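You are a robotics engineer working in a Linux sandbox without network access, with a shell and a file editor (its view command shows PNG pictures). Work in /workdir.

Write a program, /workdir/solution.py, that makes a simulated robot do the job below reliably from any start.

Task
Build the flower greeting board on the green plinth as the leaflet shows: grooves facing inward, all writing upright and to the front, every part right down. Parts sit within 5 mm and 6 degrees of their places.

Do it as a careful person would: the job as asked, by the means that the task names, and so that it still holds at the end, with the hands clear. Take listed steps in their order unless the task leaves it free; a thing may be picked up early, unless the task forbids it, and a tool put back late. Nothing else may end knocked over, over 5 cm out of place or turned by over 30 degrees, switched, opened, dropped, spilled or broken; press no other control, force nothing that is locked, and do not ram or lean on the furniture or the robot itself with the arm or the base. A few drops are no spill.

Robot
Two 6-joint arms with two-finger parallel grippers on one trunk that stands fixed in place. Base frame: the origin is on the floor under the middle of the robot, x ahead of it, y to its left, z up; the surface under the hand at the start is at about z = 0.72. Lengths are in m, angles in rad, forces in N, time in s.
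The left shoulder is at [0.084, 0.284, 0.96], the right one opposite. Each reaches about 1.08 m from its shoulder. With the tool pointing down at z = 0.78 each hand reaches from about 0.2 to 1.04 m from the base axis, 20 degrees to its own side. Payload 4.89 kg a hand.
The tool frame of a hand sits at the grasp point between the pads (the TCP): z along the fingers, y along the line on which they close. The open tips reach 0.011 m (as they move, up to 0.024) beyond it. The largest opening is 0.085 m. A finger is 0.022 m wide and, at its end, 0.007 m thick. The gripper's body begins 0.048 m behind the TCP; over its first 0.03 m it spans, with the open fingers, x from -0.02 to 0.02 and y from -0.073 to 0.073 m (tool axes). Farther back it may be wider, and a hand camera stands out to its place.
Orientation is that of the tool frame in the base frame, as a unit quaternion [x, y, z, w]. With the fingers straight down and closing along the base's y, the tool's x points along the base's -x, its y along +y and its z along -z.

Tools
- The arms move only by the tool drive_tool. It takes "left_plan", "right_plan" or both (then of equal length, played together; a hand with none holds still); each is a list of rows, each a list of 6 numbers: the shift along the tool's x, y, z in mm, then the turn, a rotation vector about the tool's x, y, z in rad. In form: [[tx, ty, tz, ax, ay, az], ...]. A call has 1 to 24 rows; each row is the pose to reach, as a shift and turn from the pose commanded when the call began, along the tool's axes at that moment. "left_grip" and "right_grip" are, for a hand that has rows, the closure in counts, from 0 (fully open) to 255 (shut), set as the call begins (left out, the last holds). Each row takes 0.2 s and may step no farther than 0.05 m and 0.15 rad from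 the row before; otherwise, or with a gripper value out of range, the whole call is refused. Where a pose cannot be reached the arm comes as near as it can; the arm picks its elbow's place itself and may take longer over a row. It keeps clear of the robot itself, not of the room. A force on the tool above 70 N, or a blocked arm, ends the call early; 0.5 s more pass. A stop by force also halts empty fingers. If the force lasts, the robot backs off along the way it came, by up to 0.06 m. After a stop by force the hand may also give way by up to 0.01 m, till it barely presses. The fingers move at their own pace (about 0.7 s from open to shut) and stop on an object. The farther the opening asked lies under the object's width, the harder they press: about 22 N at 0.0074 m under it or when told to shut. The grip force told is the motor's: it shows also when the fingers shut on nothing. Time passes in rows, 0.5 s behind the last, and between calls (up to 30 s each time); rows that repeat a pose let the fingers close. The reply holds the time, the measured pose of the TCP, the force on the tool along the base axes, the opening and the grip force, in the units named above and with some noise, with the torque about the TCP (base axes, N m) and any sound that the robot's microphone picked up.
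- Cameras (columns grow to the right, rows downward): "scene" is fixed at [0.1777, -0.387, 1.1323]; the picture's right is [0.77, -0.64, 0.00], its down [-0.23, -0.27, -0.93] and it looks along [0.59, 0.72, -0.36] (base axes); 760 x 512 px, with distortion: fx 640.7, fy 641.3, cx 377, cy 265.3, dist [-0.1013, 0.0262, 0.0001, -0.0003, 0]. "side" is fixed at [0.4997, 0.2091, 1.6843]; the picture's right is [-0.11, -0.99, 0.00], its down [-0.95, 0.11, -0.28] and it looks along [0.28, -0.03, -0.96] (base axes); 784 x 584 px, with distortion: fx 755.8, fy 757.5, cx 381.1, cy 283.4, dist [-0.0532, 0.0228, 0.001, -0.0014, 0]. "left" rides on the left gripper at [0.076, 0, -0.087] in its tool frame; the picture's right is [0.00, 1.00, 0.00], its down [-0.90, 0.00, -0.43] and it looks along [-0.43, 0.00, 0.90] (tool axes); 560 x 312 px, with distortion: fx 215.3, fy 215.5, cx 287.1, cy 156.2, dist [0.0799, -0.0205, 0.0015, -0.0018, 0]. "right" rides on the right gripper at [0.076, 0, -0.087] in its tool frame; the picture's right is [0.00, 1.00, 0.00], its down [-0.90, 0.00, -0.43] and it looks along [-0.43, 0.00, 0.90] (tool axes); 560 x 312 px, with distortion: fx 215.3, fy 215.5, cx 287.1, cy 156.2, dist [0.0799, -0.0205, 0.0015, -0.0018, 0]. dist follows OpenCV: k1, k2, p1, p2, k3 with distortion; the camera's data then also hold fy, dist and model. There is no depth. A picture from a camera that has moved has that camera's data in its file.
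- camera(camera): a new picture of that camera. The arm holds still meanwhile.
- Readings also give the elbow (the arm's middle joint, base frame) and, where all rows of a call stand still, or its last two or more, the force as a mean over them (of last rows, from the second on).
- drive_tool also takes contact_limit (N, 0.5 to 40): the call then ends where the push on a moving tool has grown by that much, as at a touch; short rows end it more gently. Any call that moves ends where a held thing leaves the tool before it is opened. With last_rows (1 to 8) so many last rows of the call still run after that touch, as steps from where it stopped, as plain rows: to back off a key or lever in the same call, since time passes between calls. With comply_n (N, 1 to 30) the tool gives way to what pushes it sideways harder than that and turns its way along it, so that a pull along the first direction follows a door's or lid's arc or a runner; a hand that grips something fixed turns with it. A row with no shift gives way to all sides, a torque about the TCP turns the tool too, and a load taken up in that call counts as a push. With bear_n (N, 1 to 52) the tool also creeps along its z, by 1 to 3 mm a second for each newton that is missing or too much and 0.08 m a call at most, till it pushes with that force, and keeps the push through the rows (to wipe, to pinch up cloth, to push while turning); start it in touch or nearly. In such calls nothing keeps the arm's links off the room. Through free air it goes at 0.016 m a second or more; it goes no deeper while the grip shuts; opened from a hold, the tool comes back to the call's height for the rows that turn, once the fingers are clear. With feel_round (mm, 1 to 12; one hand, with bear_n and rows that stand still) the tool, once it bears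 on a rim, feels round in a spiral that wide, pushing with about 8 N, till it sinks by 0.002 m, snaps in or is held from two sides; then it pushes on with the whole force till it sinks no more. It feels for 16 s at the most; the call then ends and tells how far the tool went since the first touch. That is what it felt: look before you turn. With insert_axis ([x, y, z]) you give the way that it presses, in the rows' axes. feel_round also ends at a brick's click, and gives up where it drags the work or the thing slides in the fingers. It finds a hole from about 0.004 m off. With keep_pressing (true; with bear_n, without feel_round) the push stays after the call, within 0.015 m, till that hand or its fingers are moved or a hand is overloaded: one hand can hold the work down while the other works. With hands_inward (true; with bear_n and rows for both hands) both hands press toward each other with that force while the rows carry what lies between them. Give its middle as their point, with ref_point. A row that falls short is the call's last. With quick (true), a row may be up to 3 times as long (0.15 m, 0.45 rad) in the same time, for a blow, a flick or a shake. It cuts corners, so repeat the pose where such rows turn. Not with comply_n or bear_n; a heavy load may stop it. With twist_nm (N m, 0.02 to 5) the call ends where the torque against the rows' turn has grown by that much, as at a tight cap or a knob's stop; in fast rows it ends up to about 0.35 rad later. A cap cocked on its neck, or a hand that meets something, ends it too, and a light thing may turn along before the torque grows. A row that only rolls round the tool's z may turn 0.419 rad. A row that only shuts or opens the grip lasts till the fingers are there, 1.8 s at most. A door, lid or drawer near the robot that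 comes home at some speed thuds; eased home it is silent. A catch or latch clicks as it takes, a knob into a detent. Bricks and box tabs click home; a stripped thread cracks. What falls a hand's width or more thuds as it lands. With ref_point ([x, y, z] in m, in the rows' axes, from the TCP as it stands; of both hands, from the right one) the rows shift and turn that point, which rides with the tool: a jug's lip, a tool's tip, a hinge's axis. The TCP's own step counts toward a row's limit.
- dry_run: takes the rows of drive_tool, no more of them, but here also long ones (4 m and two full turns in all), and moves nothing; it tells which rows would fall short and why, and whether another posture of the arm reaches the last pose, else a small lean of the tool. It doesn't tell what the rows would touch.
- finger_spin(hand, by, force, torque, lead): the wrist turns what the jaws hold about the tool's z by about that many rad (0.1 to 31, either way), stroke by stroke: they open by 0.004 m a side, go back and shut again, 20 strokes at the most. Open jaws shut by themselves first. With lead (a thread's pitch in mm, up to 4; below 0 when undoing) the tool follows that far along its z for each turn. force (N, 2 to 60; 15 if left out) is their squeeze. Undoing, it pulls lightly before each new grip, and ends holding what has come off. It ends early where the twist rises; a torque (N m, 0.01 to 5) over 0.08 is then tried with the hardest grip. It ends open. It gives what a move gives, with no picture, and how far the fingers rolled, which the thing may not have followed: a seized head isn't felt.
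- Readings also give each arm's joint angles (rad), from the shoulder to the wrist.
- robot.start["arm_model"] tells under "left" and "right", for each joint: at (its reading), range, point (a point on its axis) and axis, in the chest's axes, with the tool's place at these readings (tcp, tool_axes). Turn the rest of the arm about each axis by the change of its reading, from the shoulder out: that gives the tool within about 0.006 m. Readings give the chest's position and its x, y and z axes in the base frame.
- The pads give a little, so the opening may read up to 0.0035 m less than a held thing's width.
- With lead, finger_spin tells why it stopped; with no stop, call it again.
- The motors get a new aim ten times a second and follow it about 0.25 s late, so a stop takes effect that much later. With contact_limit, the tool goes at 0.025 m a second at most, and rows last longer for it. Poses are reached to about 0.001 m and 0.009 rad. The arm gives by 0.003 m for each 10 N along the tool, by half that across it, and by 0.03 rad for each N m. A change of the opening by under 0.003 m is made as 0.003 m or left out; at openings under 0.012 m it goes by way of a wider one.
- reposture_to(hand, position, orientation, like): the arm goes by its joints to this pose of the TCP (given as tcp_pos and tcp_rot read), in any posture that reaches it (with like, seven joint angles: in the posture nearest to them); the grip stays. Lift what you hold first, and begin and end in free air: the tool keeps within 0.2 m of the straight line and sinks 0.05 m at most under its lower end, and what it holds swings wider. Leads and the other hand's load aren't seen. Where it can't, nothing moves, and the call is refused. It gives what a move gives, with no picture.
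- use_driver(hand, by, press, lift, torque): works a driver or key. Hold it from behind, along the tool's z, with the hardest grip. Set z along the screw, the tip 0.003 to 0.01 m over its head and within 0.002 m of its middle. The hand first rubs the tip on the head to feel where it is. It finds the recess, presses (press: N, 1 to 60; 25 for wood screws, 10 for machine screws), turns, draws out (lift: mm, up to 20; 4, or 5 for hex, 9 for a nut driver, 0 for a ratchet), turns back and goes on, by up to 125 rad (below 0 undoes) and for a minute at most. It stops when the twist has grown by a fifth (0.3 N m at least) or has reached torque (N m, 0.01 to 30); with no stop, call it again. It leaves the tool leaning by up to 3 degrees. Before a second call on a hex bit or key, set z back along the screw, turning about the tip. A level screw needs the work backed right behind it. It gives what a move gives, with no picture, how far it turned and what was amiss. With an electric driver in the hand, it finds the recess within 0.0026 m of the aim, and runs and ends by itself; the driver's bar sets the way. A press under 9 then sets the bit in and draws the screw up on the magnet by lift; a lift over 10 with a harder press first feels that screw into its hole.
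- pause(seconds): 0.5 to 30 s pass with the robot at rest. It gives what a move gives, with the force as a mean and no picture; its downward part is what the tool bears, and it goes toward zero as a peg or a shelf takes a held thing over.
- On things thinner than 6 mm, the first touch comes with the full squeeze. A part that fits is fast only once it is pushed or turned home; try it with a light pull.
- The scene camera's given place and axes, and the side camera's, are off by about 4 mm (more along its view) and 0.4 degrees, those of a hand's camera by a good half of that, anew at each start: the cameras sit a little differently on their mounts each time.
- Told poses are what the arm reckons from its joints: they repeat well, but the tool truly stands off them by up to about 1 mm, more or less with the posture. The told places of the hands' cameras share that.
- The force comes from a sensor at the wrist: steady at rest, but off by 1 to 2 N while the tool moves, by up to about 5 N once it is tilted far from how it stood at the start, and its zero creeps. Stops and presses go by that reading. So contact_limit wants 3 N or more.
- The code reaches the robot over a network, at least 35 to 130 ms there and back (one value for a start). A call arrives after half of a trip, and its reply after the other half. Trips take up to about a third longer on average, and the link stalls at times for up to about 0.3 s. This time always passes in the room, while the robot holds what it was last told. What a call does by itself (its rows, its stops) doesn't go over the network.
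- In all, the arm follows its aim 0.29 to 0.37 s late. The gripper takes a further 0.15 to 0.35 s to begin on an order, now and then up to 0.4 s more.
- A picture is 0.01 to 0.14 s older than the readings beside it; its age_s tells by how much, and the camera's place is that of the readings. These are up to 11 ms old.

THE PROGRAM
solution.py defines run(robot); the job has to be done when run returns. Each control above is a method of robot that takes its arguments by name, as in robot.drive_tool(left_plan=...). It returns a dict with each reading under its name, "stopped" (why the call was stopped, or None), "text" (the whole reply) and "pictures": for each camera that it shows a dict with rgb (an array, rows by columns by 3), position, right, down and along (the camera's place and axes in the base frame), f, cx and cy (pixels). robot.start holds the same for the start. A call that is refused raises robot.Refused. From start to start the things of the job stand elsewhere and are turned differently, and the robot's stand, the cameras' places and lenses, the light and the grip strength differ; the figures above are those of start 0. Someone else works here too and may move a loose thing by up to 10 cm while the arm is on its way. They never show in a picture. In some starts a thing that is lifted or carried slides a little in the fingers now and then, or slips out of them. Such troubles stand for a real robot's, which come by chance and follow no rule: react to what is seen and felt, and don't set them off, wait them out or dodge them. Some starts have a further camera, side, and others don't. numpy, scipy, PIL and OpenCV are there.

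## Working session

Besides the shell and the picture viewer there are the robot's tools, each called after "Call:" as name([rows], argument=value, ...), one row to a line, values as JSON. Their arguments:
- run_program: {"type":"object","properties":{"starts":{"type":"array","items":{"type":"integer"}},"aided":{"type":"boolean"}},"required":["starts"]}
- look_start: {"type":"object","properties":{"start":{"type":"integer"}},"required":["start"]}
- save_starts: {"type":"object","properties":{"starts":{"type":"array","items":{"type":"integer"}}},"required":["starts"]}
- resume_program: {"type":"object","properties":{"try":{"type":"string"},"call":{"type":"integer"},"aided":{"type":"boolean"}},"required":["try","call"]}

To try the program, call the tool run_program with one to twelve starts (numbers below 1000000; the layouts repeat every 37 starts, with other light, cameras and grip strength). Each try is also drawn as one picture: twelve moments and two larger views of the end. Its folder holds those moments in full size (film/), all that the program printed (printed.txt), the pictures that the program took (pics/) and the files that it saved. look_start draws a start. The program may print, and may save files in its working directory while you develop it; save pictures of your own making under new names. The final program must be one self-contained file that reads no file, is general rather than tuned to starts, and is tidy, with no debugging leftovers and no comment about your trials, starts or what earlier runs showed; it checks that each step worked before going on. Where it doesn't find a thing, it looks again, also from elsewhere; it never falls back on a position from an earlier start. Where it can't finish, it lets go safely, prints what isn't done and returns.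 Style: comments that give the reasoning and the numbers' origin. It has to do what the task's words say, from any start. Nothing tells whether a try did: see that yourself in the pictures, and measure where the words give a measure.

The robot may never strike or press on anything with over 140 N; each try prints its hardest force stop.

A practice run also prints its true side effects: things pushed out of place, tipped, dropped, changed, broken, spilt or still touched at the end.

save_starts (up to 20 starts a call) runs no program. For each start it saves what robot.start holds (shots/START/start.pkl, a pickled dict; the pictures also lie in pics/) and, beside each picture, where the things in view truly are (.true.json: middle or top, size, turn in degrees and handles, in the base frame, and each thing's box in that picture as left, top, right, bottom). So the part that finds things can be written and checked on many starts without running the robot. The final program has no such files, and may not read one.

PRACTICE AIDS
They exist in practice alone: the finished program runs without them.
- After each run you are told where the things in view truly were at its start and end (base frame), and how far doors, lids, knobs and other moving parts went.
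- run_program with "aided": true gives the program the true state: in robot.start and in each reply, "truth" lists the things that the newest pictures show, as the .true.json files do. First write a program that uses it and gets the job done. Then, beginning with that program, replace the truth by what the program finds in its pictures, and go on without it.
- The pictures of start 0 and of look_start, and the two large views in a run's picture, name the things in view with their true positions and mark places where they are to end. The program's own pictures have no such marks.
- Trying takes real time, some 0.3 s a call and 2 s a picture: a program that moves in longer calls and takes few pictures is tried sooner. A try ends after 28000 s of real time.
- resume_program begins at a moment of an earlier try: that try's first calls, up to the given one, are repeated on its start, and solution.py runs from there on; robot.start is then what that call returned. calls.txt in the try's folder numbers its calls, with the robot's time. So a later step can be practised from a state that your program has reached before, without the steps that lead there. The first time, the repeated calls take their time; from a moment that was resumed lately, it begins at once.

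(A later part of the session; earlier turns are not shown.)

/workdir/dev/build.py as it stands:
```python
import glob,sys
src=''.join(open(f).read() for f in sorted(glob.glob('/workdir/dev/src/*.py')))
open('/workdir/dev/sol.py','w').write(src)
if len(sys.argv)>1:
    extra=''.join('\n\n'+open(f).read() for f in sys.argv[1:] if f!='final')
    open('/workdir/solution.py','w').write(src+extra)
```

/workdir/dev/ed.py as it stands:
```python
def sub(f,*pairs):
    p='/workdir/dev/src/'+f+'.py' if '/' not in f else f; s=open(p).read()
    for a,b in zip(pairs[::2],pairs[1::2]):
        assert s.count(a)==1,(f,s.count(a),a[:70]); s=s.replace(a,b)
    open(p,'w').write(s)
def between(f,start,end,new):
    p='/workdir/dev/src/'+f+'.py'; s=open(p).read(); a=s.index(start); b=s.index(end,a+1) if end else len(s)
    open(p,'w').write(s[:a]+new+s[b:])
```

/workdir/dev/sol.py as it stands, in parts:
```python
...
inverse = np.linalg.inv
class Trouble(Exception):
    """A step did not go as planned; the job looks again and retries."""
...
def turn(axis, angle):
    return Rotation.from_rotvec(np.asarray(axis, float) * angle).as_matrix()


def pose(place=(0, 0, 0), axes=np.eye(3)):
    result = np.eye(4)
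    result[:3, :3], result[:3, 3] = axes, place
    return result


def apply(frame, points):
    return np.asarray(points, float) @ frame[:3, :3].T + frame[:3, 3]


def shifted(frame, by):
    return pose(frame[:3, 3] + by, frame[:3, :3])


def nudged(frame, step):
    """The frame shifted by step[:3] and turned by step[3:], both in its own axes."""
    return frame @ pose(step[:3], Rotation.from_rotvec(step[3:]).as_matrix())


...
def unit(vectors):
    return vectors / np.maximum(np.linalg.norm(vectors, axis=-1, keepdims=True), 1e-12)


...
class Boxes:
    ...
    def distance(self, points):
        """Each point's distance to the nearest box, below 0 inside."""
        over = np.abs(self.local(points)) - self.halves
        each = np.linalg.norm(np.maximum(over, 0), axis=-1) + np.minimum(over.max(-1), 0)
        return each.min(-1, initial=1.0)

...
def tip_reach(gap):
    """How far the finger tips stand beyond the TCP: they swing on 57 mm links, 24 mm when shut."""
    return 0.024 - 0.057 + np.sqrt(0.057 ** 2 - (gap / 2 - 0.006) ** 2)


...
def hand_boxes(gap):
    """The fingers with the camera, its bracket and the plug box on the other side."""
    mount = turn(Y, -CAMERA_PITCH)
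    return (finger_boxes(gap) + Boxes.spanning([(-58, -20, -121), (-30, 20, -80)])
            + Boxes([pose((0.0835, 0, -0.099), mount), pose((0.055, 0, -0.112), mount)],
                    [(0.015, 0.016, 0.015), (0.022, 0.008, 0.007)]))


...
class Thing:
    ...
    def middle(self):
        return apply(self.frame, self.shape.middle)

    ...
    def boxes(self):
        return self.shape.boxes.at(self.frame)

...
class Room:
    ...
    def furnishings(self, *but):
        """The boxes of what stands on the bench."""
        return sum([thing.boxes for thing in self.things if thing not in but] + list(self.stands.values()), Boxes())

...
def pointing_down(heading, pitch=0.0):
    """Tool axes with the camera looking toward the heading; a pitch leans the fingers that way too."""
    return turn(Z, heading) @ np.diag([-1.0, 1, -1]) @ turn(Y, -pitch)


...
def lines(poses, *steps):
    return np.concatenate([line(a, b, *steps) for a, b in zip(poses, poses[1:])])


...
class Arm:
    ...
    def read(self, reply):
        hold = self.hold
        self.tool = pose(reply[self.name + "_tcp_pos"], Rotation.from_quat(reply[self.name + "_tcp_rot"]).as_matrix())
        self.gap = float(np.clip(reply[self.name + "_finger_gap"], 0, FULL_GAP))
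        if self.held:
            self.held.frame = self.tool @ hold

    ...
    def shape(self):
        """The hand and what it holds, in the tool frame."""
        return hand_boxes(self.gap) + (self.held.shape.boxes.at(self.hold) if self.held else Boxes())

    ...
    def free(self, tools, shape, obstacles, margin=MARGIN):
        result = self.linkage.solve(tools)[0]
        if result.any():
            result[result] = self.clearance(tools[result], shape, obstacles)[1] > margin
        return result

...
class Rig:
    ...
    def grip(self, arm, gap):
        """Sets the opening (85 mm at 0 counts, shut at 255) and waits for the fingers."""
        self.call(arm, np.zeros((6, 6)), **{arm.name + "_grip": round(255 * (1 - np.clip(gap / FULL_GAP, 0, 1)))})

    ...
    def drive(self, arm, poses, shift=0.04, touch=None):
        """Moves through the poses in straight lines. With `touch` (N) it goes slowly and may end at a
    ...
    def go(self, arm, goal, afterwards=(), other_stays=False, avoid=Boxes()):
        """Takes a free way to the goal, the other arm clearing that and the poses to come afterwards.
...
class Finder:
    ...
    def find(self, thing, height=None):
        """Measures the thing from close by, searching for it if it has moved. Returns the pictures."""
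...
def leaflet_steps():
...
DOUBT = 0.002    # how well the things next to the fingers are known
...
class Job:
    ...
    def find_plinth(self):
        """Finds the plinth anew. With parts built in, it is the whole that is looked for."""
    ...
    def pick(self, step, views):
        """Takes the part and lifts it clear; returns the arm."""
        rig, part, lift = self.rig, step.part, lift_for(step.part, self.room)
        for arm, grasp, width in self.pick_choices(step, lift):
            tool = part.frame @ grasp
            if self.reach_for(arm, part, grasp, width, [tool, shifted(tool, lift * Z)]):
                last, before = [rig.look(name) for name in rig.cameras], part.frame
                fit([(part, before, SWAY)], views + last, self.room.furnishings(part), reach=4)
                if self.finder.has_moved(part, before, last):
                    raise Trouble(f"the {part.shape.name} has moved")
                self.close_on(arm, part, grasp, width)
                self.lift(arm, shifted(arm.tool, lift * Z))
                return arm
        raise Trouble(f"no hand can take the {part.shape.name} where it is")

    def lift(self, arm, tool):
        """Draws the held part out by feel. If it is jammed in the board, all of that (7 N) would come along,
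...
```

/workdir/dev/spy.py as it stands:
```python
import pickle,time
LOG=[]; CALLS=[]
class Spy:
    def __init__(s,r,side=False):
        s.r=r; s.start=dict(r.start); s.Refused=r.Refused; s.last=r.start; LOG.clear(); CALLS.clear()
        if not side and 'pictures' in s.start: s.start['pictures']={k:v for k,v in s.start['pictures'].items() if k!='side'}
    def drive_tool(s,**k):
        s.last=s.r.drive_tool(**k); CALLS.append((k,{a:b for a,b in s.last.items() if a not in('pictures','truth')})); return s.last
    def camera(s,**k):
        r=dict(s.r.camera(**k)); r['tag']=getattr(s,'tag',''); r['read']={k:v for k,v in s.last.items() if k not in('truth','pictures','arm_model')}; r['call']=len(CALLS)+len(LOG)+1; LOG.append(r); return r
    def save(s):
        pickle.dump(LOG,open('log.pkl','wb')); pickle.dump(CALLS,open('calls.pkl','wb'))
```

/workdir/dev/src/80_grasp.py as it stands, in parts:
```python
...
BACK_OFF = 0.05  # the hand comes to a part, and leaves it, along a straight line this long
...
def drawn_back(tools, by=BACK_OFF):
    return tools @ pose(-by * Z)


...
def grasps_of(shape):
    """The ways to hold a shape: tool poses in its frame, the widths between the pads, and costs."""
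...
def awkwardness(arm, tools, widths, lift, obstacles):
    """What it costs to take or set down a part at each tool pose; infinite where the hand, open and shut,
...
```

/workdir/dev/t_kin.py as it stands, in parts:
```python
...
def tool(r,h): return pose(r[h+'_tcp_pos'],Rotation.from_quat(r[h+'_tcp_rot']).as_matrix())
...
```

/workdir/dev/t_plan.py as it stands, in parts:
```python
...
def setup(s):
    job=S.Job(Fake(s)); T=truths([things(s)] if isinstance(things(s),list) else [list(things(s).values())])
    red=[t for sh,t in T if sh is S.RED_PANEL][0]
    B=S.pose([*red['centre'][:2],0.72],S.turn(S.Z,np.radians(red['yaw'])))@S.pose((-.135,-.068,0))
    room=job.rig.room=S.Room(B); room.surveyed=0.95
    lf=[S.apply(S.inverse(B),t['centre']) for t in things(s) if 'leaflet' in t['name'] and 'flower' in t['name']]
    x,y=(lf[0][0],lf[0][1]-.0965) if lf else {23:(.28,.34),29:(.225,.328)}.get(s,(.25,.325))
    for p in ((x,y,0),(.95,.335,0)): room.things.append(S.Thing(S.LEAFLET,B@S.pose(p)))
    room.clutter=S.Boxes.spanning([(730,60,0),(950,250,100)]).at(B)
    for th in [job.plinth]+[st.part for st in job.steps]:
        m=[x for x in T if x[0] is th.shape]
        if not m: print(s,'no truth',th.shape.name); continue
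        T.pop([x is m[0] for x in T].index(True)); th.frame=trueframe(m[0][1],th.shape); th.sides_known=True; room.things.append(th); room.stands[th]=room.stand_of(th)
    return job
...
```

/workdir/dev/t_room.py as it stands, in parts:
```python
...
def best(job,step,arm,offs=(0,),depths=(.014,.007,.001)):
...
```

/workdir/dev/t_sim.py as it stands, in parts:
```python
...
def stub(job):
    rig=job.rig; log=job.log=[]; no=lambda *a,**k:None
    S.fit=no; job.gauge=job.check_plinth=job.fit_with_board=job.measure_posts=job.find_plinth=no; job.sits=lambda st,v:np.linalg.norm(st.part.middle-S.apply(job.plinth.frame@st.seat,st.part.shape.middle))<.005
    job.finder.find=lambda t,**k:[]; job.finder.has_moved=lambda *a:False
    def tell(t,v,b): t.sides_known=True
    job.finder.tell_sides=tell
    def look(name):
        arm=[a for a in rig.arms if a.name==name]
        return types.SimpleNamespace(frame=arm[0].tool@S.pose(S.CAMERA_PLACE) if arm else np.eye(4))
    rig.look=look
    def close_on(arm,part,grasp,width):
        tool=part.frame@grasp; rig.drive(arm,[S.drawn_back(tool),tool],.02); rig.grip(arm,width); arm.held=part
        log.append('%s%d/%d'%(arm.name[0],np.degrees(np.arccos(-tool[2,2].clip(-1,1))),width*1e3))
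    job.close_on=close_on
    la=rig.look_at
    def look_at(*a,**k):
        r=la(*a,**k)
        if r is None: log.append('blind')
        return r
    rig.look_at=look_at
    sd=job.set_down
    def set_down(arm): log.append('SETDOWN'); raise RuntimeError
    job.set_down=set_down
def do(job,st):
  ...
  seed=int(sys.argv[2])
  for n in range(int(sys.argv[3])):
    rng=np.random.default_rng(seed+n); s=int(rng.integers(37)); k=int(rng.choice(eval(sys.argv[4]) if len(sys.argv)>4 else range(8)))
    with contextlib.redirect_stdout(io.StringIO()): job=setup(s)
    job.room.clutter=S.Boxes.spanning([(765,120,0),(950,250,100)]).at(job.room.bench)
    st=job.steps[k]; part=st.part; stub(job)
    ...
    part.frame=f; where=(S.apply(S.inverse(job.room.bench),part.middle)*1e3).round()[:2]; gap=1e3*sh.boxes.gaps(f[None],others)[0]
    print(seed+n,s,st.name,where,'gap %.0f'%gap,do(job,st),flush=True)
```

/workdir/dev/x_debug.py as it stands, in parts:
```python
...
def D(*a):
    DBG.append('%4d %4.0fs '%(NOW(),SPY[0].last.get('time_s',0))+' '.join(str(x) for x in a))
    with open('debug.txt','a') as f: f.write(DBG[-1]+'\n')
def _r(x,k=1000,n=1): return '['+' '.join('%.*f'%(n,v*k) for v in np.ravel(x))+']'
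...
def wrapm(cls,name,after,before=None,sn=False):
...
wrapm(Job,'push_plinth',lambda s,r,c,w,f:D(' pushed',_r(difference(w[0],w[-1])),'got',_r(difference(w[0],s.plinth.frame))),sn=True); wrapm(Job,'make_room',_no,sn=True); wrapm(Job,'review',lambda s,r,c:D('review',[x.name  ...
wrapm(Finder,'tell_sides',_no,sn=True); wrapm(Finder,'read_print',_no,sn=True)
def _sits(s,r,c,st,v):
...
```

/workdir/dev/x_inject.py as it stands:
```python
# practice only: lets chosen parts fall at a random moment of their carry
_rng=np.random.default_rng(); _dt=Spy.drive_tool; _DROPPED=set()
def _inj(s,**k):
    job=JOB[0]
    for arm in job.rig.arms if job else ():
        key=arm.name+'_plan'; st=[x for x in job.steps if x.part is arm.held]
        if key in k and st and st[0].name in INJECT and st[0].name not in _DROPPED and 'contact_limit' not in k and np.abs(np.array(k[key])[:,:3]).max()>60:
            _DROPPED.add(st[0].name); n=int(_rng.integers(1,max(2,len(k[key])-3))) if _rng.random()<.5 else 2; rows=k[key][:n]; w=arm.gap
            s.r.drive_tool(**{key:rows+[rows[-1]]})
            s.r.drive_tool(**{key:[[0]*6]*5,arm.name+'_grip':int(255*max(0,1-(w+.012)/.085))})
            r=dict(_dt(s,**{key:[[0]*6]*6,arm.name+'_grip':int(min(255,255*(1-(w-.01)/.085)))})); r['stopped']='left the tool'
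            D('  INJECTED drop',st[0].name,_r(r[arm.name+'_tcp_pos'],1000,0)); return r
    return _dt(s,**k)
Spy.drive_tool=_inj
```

View /workdir/v.png

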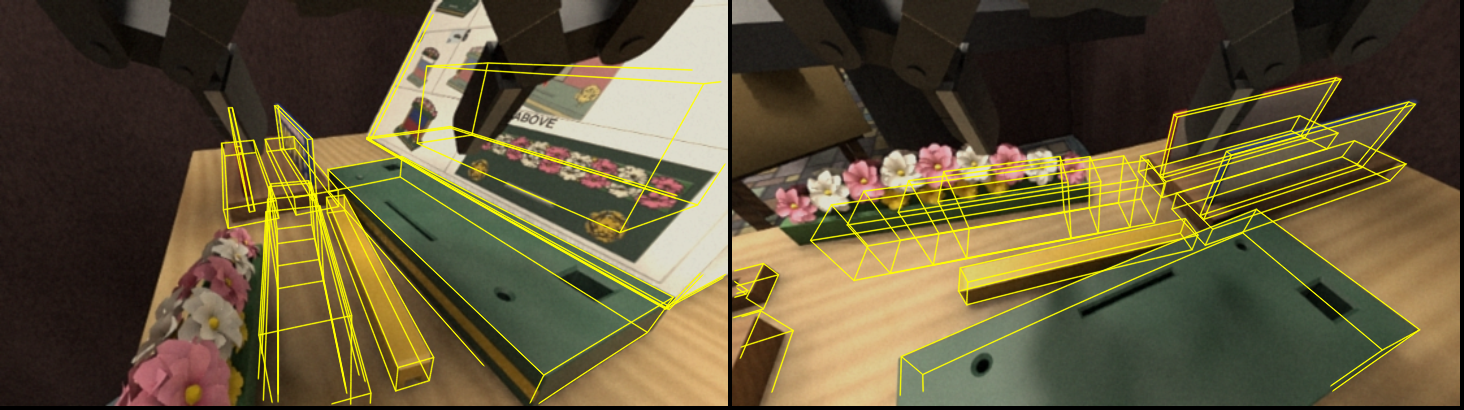

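```bash
cd /workdir/dev; python - <<'E'
from ed import *
sub('90_job','''        raise Trouble(f"no hand can take the {part.shape.name} where it is")

''','''        self.free_up(part)
        raise Trouble(f"no hand could take the {part.shape.name} where it was")

    def free_up(self, part):
        """For a part that seems hemmed in. It may have pushed its neighbours off as it fell, so these
        are measured anew; if they have stayed, the part itself is nudged."""
        loose = [step.part for step in self.steps if step.part is not part and step not in self.done]
        near = {thing: thing.frame for thing in (self.plinth, *loose)
                if thing in self.room.things and thing.boxes.distance(part.points).min() < 0.06}
        for thing in near:
            self.find_plinth() if thing is self.plinth else self.finder.find(thing)
        if all(np.linalg.norm(thing.frame[:3, 3] - before[:3, 3]) < 0.005 for thing, before in near.items()):
            self.nudge(part)

    def nudge(self, part):
        """Slides the part with the shut fingers to where it can be taken best."""
        rig, (tools, widths, _) = self.rig, grasps_of(part.shape)
        obstacles, choices = self.room.obstacles(part, doubt=DOUBT), []
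        for frame, arm, start, end in pushes(rig, part):
            grasps = frame @ part.shape.symmetry[:2, None] @ tools
            count = sum(np.isfinite(awkwardness(each, grasps, widths, 0.03, obstacles)).sum() for each in rig.arms)
            choices.append((count + rig.random.random(), frame, arm, start, end))
        for _, frame, arm, start, end in sorted(choices, key=lambda choice: -choice[0]):
            if rig.go(arm, shifted(start, BACK_OFF * Z), [start, end]):
                rig.grip(arm, 0)
                rig.drive(arm, [shifted(start, -0.006 * Z)], 0.002, touch=4)  # the tips feel for the bench
                low = shifted(arm.tool, 0.001 * Z)
                rig.drive(arm, [low, shifted(low, end[:3, 3] - start[:3, 3])], 0.004, touch=10)
                part.frame = shifted(part.frame, arm.tool[:3, 3] - low[:3, 3])
                off = shifted(arm.tool, 0.004 * unit(start[:3, 3] - end[:3, 3]))
                rig.drive(arm, [off, shifted(off, BACK_OFF * Z)], 0.01, touch=10)
                return

''')
s=open('src/80_grasp.py').read()
s+='''

def pushes(rig, part):
    """Ways to slide a part by up to 0.1 m, as (its frame afterwards, the arm, the tool's first and last pose).
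    The shut fingers push in line with the part's middle, so that it hardly turns."""
    room, random, shut = rig.room, rig.random, hand_boxes(0)
    lengthways = part.frame[:3, part.shape.size.argmax()]
    foot = np.r_[part.middle[:2], apply(part.frame, part.shape.corners)[:, 2].min() + 0.005]
    for heading in np.arctan2(lengthways[1], lengthways[0]) + np.arange(24) * np.pi / 12:
        way = turn(Z, heading) @ X
        shifts = np.outer(np.arange(0, 0.105, 0.01), way)
        gaps = part.shape.boxes.gaps(np.array([shifted(part.frame, shift) for shift in shifts]),
                                     room.furnishings(part) + room.clutter)
        inset = apply(inverse(room.bench), part.middle + shifts)[:, :2].min(1)
        shifts = shifts[np.logical_and.accumulate((gaps > min(gaps[0], 0) - 0.002) & (inset >= min(inset[0], 0.05)))]
        for lean in np.linspace(0, 0.5, 30) if len(shifts) > 2 else ():
            axes = pointing_down(random.uniform(-np.pi, np.pi)) @ turn(turn(Z, random.uniform(-np.pi, np.pi)) @ X, lean)
            starts = np.array([drawn_back(pose(foot - back * way, axes), tip_reach(0) + 0.01 * lean)
                               for back in np.arange(0, 0.15, 0.003)])
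            start = starts[np.argmax(shut.gaps(starts, part.boxes) > 0.004)]
            end = shifted(start, shifts[-1])
            path = lines([shifted(start, BACK_OFF * Z), start, end, shifted(end, BACK_OFF * Z)], 0.02)
            arms = [arm for arm in rig.arms if arm.free(path, shut, room.obstacles(part), 0.001).all()]
            if arms:
                yield shifted(part.frame, shifts[-1]), arms[0], start, end
                break
'''
open('src/80_grasp.py','w').write(s)
sub('./t_sim.py','''    sd=job.set_down
''','''    ng=job.nudge
    def nudge(part): f=part.frame; ng(part); log.append('NUDGE%s'%((part.frame-f)[:2,3]*1e3).round())
    job.nudge=nudge
''','''    print(seed+n,s,st.name,where,'gap %.0f'%gap,do(job,st),flush=True)''','''    r=do(job,st); print(seed+n,s,st.name,where,'gap %.0f'%gap,r.replace('no hand could take the','NT'),flush=True)''',
"for n in range(int(sys.argv[3])):","for n in eval(sys.argv[3]):")
sub('./t_plan.py','(730,60,0),(950,250,100)','(765,120,0),(950,250,100)')
sub('./x_debug.py',"wrapm(Finder,'tell_sides'","wrapm(Job,'nudge',lambda s,r,c,p:D(' NUDGED',_r(p.middle-c)),lambda s,p:p.middle,sn=True); wrapm(Finder,'tell_sides'")
sub('./verdict.py','BUG|','BUG|NUDGED|')
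E
python build.py; (timeout 570 python t_sim.py drop 100 "[9,12,15]+list(range(30,70))" > /tmp/a.txt 2>&1 &  timeout 570 python t_sim.py drop 200 "range(60)" "[0,1,2,3,4,7]" > /tmp/b.txt 2>&1; wait); cat /tmp/a.txt /tmp/b.txt | wc -l;  cat /tmp/a.txt /tmp/b.txt | grep -E "FAIL|NUDGE|\{|Error|line"
```

```text
90
109 20 crown [403.  65.] gap 2 NUDGE[-13.  27.]>l0/62>r25/32 {{'NT crown where it was'}}
112 7 left post [509. 132.] gap 12 NUDGE[-80.  -5.]>r37/18 {{'NT post where it was'}}
115 23 left posy [450. 256.] gap 13 NUDGE[-8. 18.]>NUDGE[0. 0.]>NUDGE[0. 0.]>NUDGE[0. 0.] FAIL {{'NT posy where it was'}}(31s)
139 16 blue panel [ 98. 210.] gap 2 NUDGE[ 9. 39.]>NUDGE[ 32. -51.]>l7/66>r30/5 {{'NT blue panel where it was'}}
143 34 blue panel [ 63. 218.] gap 6 NUDGE[ 52. -30.]>l0/66>r50/5 {{'NT blue panel where it was'}}
149 11 left post [408. 141.] gap 8 NUDGE[-20.  77.]>NUDGE[-26. -15.]>NUDGE[0. 0.]>NUDGE[0. 0.] FAIL {{'NT post where it was'}}(33s)
150 19 left post [384. 303.] gap 0 NUDGE[ -10. -100.]>l30/18 {{'NT post where it was'}}
165 21 blue panel [145. 204.] gap 15 NUDGE[22. 87.]>l37/66>r80/66>l8/5 {{'NT blue panel where it was'}}
220 29 name card [319. 288.] gap 9 NUDGE[-25. -54.]>NUDGE[-42. -91.]>r0/40>l34/64 {{'NT name card where it was'}}(45s)
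231 7 blue panel [105. 210.] gap 10 NUDGE[  8. -19.]>l7/66>r44/5 {{'NT blue panel where it was'}}
247 11 crown [403. 121.] gap 1 NUDGE[-14.  37.]>r0/62>l23/32 {{'NT crown where it was'}}
251 3 blue panel [ 81. 207.] gap 1 NUDGE[ 22. -33.]>l7/66>r28/5 {{'NT blue panel where it was'}}
257 27 crown [366. 139.] gap 2 NUDGE[-11. -49.]>l7/62>r51/32 {{'NT crown where it was'}}
```

```bash
cd /workdir/dev; cat > x_nudge.py <<'E'
_pk=Job.pick; _NUDGED=set()
def _pk2(s,step,views):
    if step.part.frame[2,2]<.8 and step.name not in _NUDGED:
        _NUDGED.add(step.name); s.free_up(step.part); raise Trouble('forced nudge')
    return _pk(s,step,views)
Job.pick=_pk2
E
cat > x_list.py <<'E'
INJECT=[s.name for s in leaflet_steps() if np.random.default_rng().random()<(0.9 if 'card' in s.name else .5)]
E
sed -i 's/if _rng.random()<.5 else 2/if _rng.random()<.85 else 2/' x_inject.py; python build.py spy.py x_debug.py x_list.py x_inject.py x_nudge.py
```

```text
(no output)
```

Call:
run_program(starts=[126,127,128,129], aided=true)

```text
start 126: the program ran to its end; ended at 1436 s after 659 calls; force stops 0; side effects: none; picture: runs/023_start126/film.png
truly, at the start (base frame, m): green plinth middle [0.834, 0.26, 0.734], turned -97.0 degrees; red lettered panel middle [0.668, 0.455, 0.759], turned -90.0 degrees; blue lettered panel middle [0.732, 0.455, 0.759], turned -90.0 degrees; gold grooved post middle [0.785, 0.035, 0.812], turned -180.0 degrees; yellow posy middle [0.905, -0.043, 0.748], turned -118.0 degrees; gold grooved post middle [0.785, -0.045, 0.812], turned -180.0 degrees; yellow posy middle [0.621, 0.01, 0.748], turned -171.0 degrees; pink flower crown middle [0.73, 0.207, 0.751], turned -88.0 degrees; white name card middle [0.67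, -0.005, 0.745], turned -90.0 degrees; narrow pink petal cup middle [0.745, -0.142, 0.749], turned -90.0 degrees; sleeve with two leaves middle [0.745, -0.225, 0.747], turned -90.0 degrees; stem with a brass nut middle [0.827, -0.142, 0.772], turned -90.0 degrees; wide red petal cup middle [0.827, -0.23, 0.747], turned -90.0 degrees; pale green calyx middle [0.745, -0.312, 0.738], turned -90.0 degrees; cream light bud middle [0.827, -0.31, 0.752], turned -90.0 degrees; white battery with a red end middle [0.67, -0.395, 0.733], turned -90.0 degrees
truly, at the end (base frame, m): green plinth middle [0.834, 0.26, 0.734], turned -97.0 degrees; red lettered panel middle [0.854, 0.258, 0.781], turned -97.0 degrees; blue lettered panel middle [0.855, 0.258, 0.847], turned -97.0 degrees; gold grooved post middle [0.867, 0.357, 0.812], turned -97.0 degrees; yellow posy middle [0.818, 0.351, 0.756], turned -119.0 degrees; gold grooved post middle [0.841, 0.158, 0.812], turned 83.0 degrees; yellow posy middle [0.796, 0.177, 0.756], turned 73.0 degrees; pink flower crown middle [0.854, 0.258, 0.914], turned 83.0 degrees; white name card middle [0.697, 0.038, 0.734], turned -90.0 degrees
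the red panel slipped out of the left hand; trying again
the blue panel slipped out of the left hand; trying again
the crown slipped out of the left hand; trying again
forced nudge; trying again
the posy slipped out of the left hand; trying again
forced nudge; trying again
the name card slipped out of the left hand; trying again
forced nudge; trying again
the fingers met something on their way to the name card; trying again
the fingers met something on their way to the name card; trying again
the fingers met something on their way to the name card; trying again
the fingers met something on their way to the name card; trying again
the fingers met something on their way to the name card; trying again
the fingers met something on their way to the name card; trying again
Stopped: the fingers met something on their way to the name card.
Not done: name card.

start 127: the program ran to its end; ended at 1125 s after 479 calls; force stops 0; side effects: none; picture: runs/023_start127/film.png
truly, at the start (base frame, m): green plinth middle [0.8, 0.153, 0.734], turned -97.0 degrees; red lettered panel middle [0.618, 0.355, 0.759], turned -90.0 degrees; blue lettered panel middle [0.682, 0.355, 0.759], turned -90.0 degrees; gold grooved post middle [0.735, -0.065, 0.812], turned -180.0 degrees; yellow posy middle [0.696, 0.109, 0.748], turned 18.0 degrees; gold grooved post middle [0.735, -0.145, 0.812], turned -180.0 degrees; yellow posy middle [0.596, -0.242, 0.748], turned 118.0 degrees; pink flower crown middle [0.591, 0.097, 0.751], turned -86.0 degrees; white name card middle [0.62, -0.105, 0.745], turned -90.0 degrees; narrow pink petal cup middle [0.695, -0.242, 0.749], turned -90.0 degrees; sleeve with two leaves middle [0.695, -0.325, 0.747], turned -90.0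 degrees; stem with a brass nut middle [0.777, -0.242, 0.772], turned -90.0 degrees; flower board leaflet middle [0.978, 0.24, 0.853], turned -90.0 degrees; wide red petal cup middle [0.777, -0.33, 0.747], turned -90.0 degrees; pale green calyx middle [0.695, -0.412, 0.738], turned -90.0 degrees; cream light bud middle [0.777, -0.41, 0.752], turned -90.0 degrees
truly, at the end (base frame, m): green plinth middle [0.806, 0.152, 0.734], turned -100.0 degrees; red lettered panel middle [0.705, 0.077, 0.722], turned -102.0 degrees; blue lettered panel middle [0.682, 0.355, 0.759], turned -90.0 degrees; gold grooved post middle [0.844, 0.247, 0.812], turned -100.0 degrees; yellow posy middle [0.663, 0.126, 0.736], turned 61.0 degrees; gold grooved post middle [0.808, 0.05, 0.812], turned 80.0 degrees; yellow posy middle [0.596, -0.242, 0.748], turned 118.0 degrees; pink flower crown middle [0.591, 0.097, 0.751], turned -86.0 degrees; white name card middle [0.62, -0.105, 0.745], turned -90.0 degrees
the red panel slipped out of the left hand; trying again
forced nudge; trying again
no hand could take the red panel where it was; trying again
no hand could take the red panel where it was; trying again
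no hand could take the red panel where it was; trying again
no hand could take the red panel where it was; trying again
no hand could take the red panel where it was; trying again
no hand could take the red panel where it was; trying again
Stopped: no hand could take the red panel where it was.
Not done: red panel, blue panel, crown, left posy, right posy, name card.

start 128: the program ran to its end; ended at 1126 s after 553 calls; force stops 0; side effects: none; picture: runs/023_start128/film.png
truly, at the start (base frame, m): green plinth middle [0.767, 0.129, 0.734], turned -83.0 degrees; red lettered panel middle [0.618, 0.355, 0.759], turned -90.0 degrees; blue lettered panel middle [0.682, 0.355, 0.759], turned -90.0 degrees; gold grooved post middle [0.735, -0.065, 0.812], turned -180.0 degrees; yellow posy middle [0.853, -0.054, 0.748], turned -13.0 degrees; gold grooved post middle [0.735, -0.145, 0.812], turned -180.0 degrees; yellow posy middle [0.684, -0.188, 0.748], turned -113.0 degrees; pink flower crown middle [0.625, 0.081, 0.751], turned 85.0 degrees; white name card middle [0.62, -0.105, 0.745], turned -90.0 degrees; narrow pink petal cup middle [0.695, -0.242, 0.749], turned -90.0 degrees; sleeve with two leaves middle [0.695, -0.325, 0.747], turned -90.0 degrees; stem with a brass nut middle [0.777, -0.242, 0.772], turned -90.0 degrees; wide red petal cup middle [0.777, -0.33, 0.747], turned -90.0 degrees; pale green calyx middle [0.695, -0.412, 0.738], turned -90.0 degrees; cream light bud middle [0.777, -0.41, 0.752], turned -90.0 degrees; white battery with a red end middle [0.62, -0.495, 0.733], turned -90.0 degrees
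truly, at the end (base frame, m): green plinth middle [0.767, 0.129, 0.734], turned -83.0 degrees; red lettered panel middle [0.787, 0.132, 0.781], turned -83.0 degrees; blue lettered panel middle [0.849, 0.148, 0.722], turned -83.0 degrees; gold grooved post middle [0.775, 0.231, 0.812], turned -83.0 degrees; yellow posy middle [0.75, 0.039, 0.756], turned -39.0 degrees; gold grooved post middle [0.799, 0.033, 0.812], turned 97.0 degrees; yellow posy middle [0.729, 0.213, 0.756], turned 4.0 degrees; pink flower crown middle [0.787, 0.132, 0.914], turned -83.0 degrees; white name card middle [0.736, 0.125, 0.758], turned -83.0 degrees; sleeve with two leaves middle [0.695, -0.325, 0.747], turned -90.0 degrees; pale green calyx middle [0.695, -0.412, 0.738], turned -90.0 degrees; cream light bud middle [0.777, -0.41, 0.752], turned -90.0 degrees; wide red petal cup middle [0.777, -0.33, 0.747], turned -90.0 degrees; narrow pink petal cup middle [0.695, -0.242, 0.749], turned -90.0 degrees; white battery with a red end middle [0.62, -0.495, 0.733], turned -90.0 degrees; stem with a brass nut middle [0.777, -0.242, 0.772], turned -90.0 degrees
the post slipped out of the left hand; trying again
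the post slipped out of the left hand; trying again
the red panel slipped out of the left hand; trying again
the crown slipped out of the left hand; trying again
the name card slipped out of the right hand; trying again
The board is built.

start 129: the program ran to its end; ended at 1341 s after 611 calls; force stops 0; side effects: none; picture: runs/023_start129/film.png
truly, at the start (base frame, m): green plinth middle [0.852, 0.175, 0.734], turned -93.0 degrees; red lettered panel middle [0.668, 0.405, 0.759], turned -90.0 degrees; blue lettered panel middle [0.732, 0.405, 0.759], turned -90.0 degrees; gold grooved post middle [0.785, -0.015, 0.812], turned -180.0 degrees; yellow posy middle [0.747, 0.13, 0.748], turned 154.0 degrees; gold grooved post middle [0.785, -0.095, 0.812], turned -180.0 degrees; yellow posy middle [0.623, 0.072, 0.748], turned 93.0 degrees; pink flower crown middle [0.67, 0.15, 0.751], turned -90.0 degrees; white name card middle [0.67, -0.055, 0.745], turned -90.0 degrees; narrow pink petal cup middle [0.745, -0.192, 0.749], turned -90.0 degrees; sleeve with two leaves middle [0.745, -0.275, 0.747], turned -90.0 degrees; stem with a brass nut middle [0.827, -0.192, 0.772], turned -90.0 degrees; wide red petal cup middle [0.827, -0.28, 0.747], turned -90.0 degrees
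truly, at the end (base frame, m): green plinth middle [0.852, 0.175, 0.734], turned -93.0 degrees; red lettered panel middle [0.872, 0.175, 0.781], turned -93.0 degrees; blue lettered panel middle [0.872, 0.174, 0.847], turned -93.0 degrees; gold grooved post middle [0.877, 0.274, 0.812], turned -93.0 degrees; yellow posy middle [0.828, 0.264, 0.756], turned 45.0 degrees; gold grooved post middle [0.867, 0.074, 0.812], turned 87.0 degrees; yellow posy middle [0.82, 0.088, 0.756], turned 4.0 degrees; pink flower crown middle [0.872, 0.174, 0.914], turned 87.0 degrees; white name card middle [0.822, 0.176, 0.758], turned -93.0 degrees; narrow pink petal cup middle [0.745, -0.192, 0.749], turned -90.0 degrees; sleeve with two leaves middle [0.745, -0.275, 0.747], turned -90.0 degrees; stem with a brass nut middle [0.827, -0.192, 0.772], turned -90.0 degrees
the post slipped out of the left hand; trying again
the red panel slipped out of the left hand; trying again
the posy slipped out of the left hand; trying again
forced nudge; trying again
the posy slipped out of the left hand; trying again
forced nudge; trying again
the name card slipped out of the right hand; trying again
The board is built.
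```

```bash
cd /workdir/dev; sed -n '/STEP blue panel/,/STEP crown/p' ../runs/023_start128/debug.txt | cut -c1-190; grep -E "sits|review" ../runs/023_start128/debug.txt | tail -6 | cut -c1-150
```

```text
 247  520s STEP blue panel
 256  537s  posts ['[-100.6 19.7]', '[100.3 19.9]'] ['err[-0.9 0.5 0.5] ya', 'err[-0.4 -0.4 0.5] y'] pl 0.91
 265  564s  recognise blue panel True 0.92 ri70/70 le68/68 le68/68 e24/25 err[-0.4 -0.0 -0.0] yaw 0.0 tilt 5.9/6
 268  573s  found blue panel True 4 err[-0.6 0.3 0.2] yaw 0.1 tilt 6.2/6
 275  585s  closed left gap 4.8 tcp [1 0 58] z [-0.13 0.00 -0.99] look /75 sc29/31 ri2/3 le97/97 si19/19 e55/61 err[0.3 0.3 0.3] yaw -0.0 tilt 5.8/6
 283  594s  gauge 0.87 le26/26 sc57/58 si38/39 ri85/92 e42/48 slid [1 -1 1 2 3 0] err[-0.3 -0.5 1.4] yaw 0.5 tilt 0.2/0 | pl 0.89 e57/61
 292  610s  sits blue panel True 0.85 le65/65 sc29/31 si29/30 ri48/57 e0/0 [0.5 -0.2 -1.9 5.4 -6.8 -2.0] [1.09 -0.00 0.08 -0.00][0 2]
 292  610s DONE blue panel err[-0.5 -0.5 -1.9] yaw 0.1 tilt 0.5/0 cpu 134
 292  610s STEP crown
 536 1114s  sits name card True 0.80 le32/33 le32/32 le27/32 e27/37 [0.4 -0.5 0.2 44.9 -1.3 1.9] [0.86 -0.00 -0.33 -0.00][0 1]
 542 1122s  sits crown True 0.91 le152/158 le182/191 sc95/105 e42/47 [0.2 0.2 1.0 27.1 1.3 0.3] None
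 542 1122s  sits left posy True 0.71 le27/30 le20/24 sc17/20 si10/11 e0/0 [0.1 0.2 0.4 -4.0 0.7 -1.2] None
 542 1122s  sits right posy True 0.73 le25/29 le25/26 sc20/23 si5/5 e0/0 [0.3 0.2 0.2 -1.0 -0.0 1.2] None
 542 1122s  sits name card True 0.78 le26/27 le21/22 sc16/16 e14/16 [0.5 -0.7 -0.4 29.0 -2.8 -2.5] [0.23 -0.00 -0.19 -0.00][-0 1]
 542 1122s review []
```

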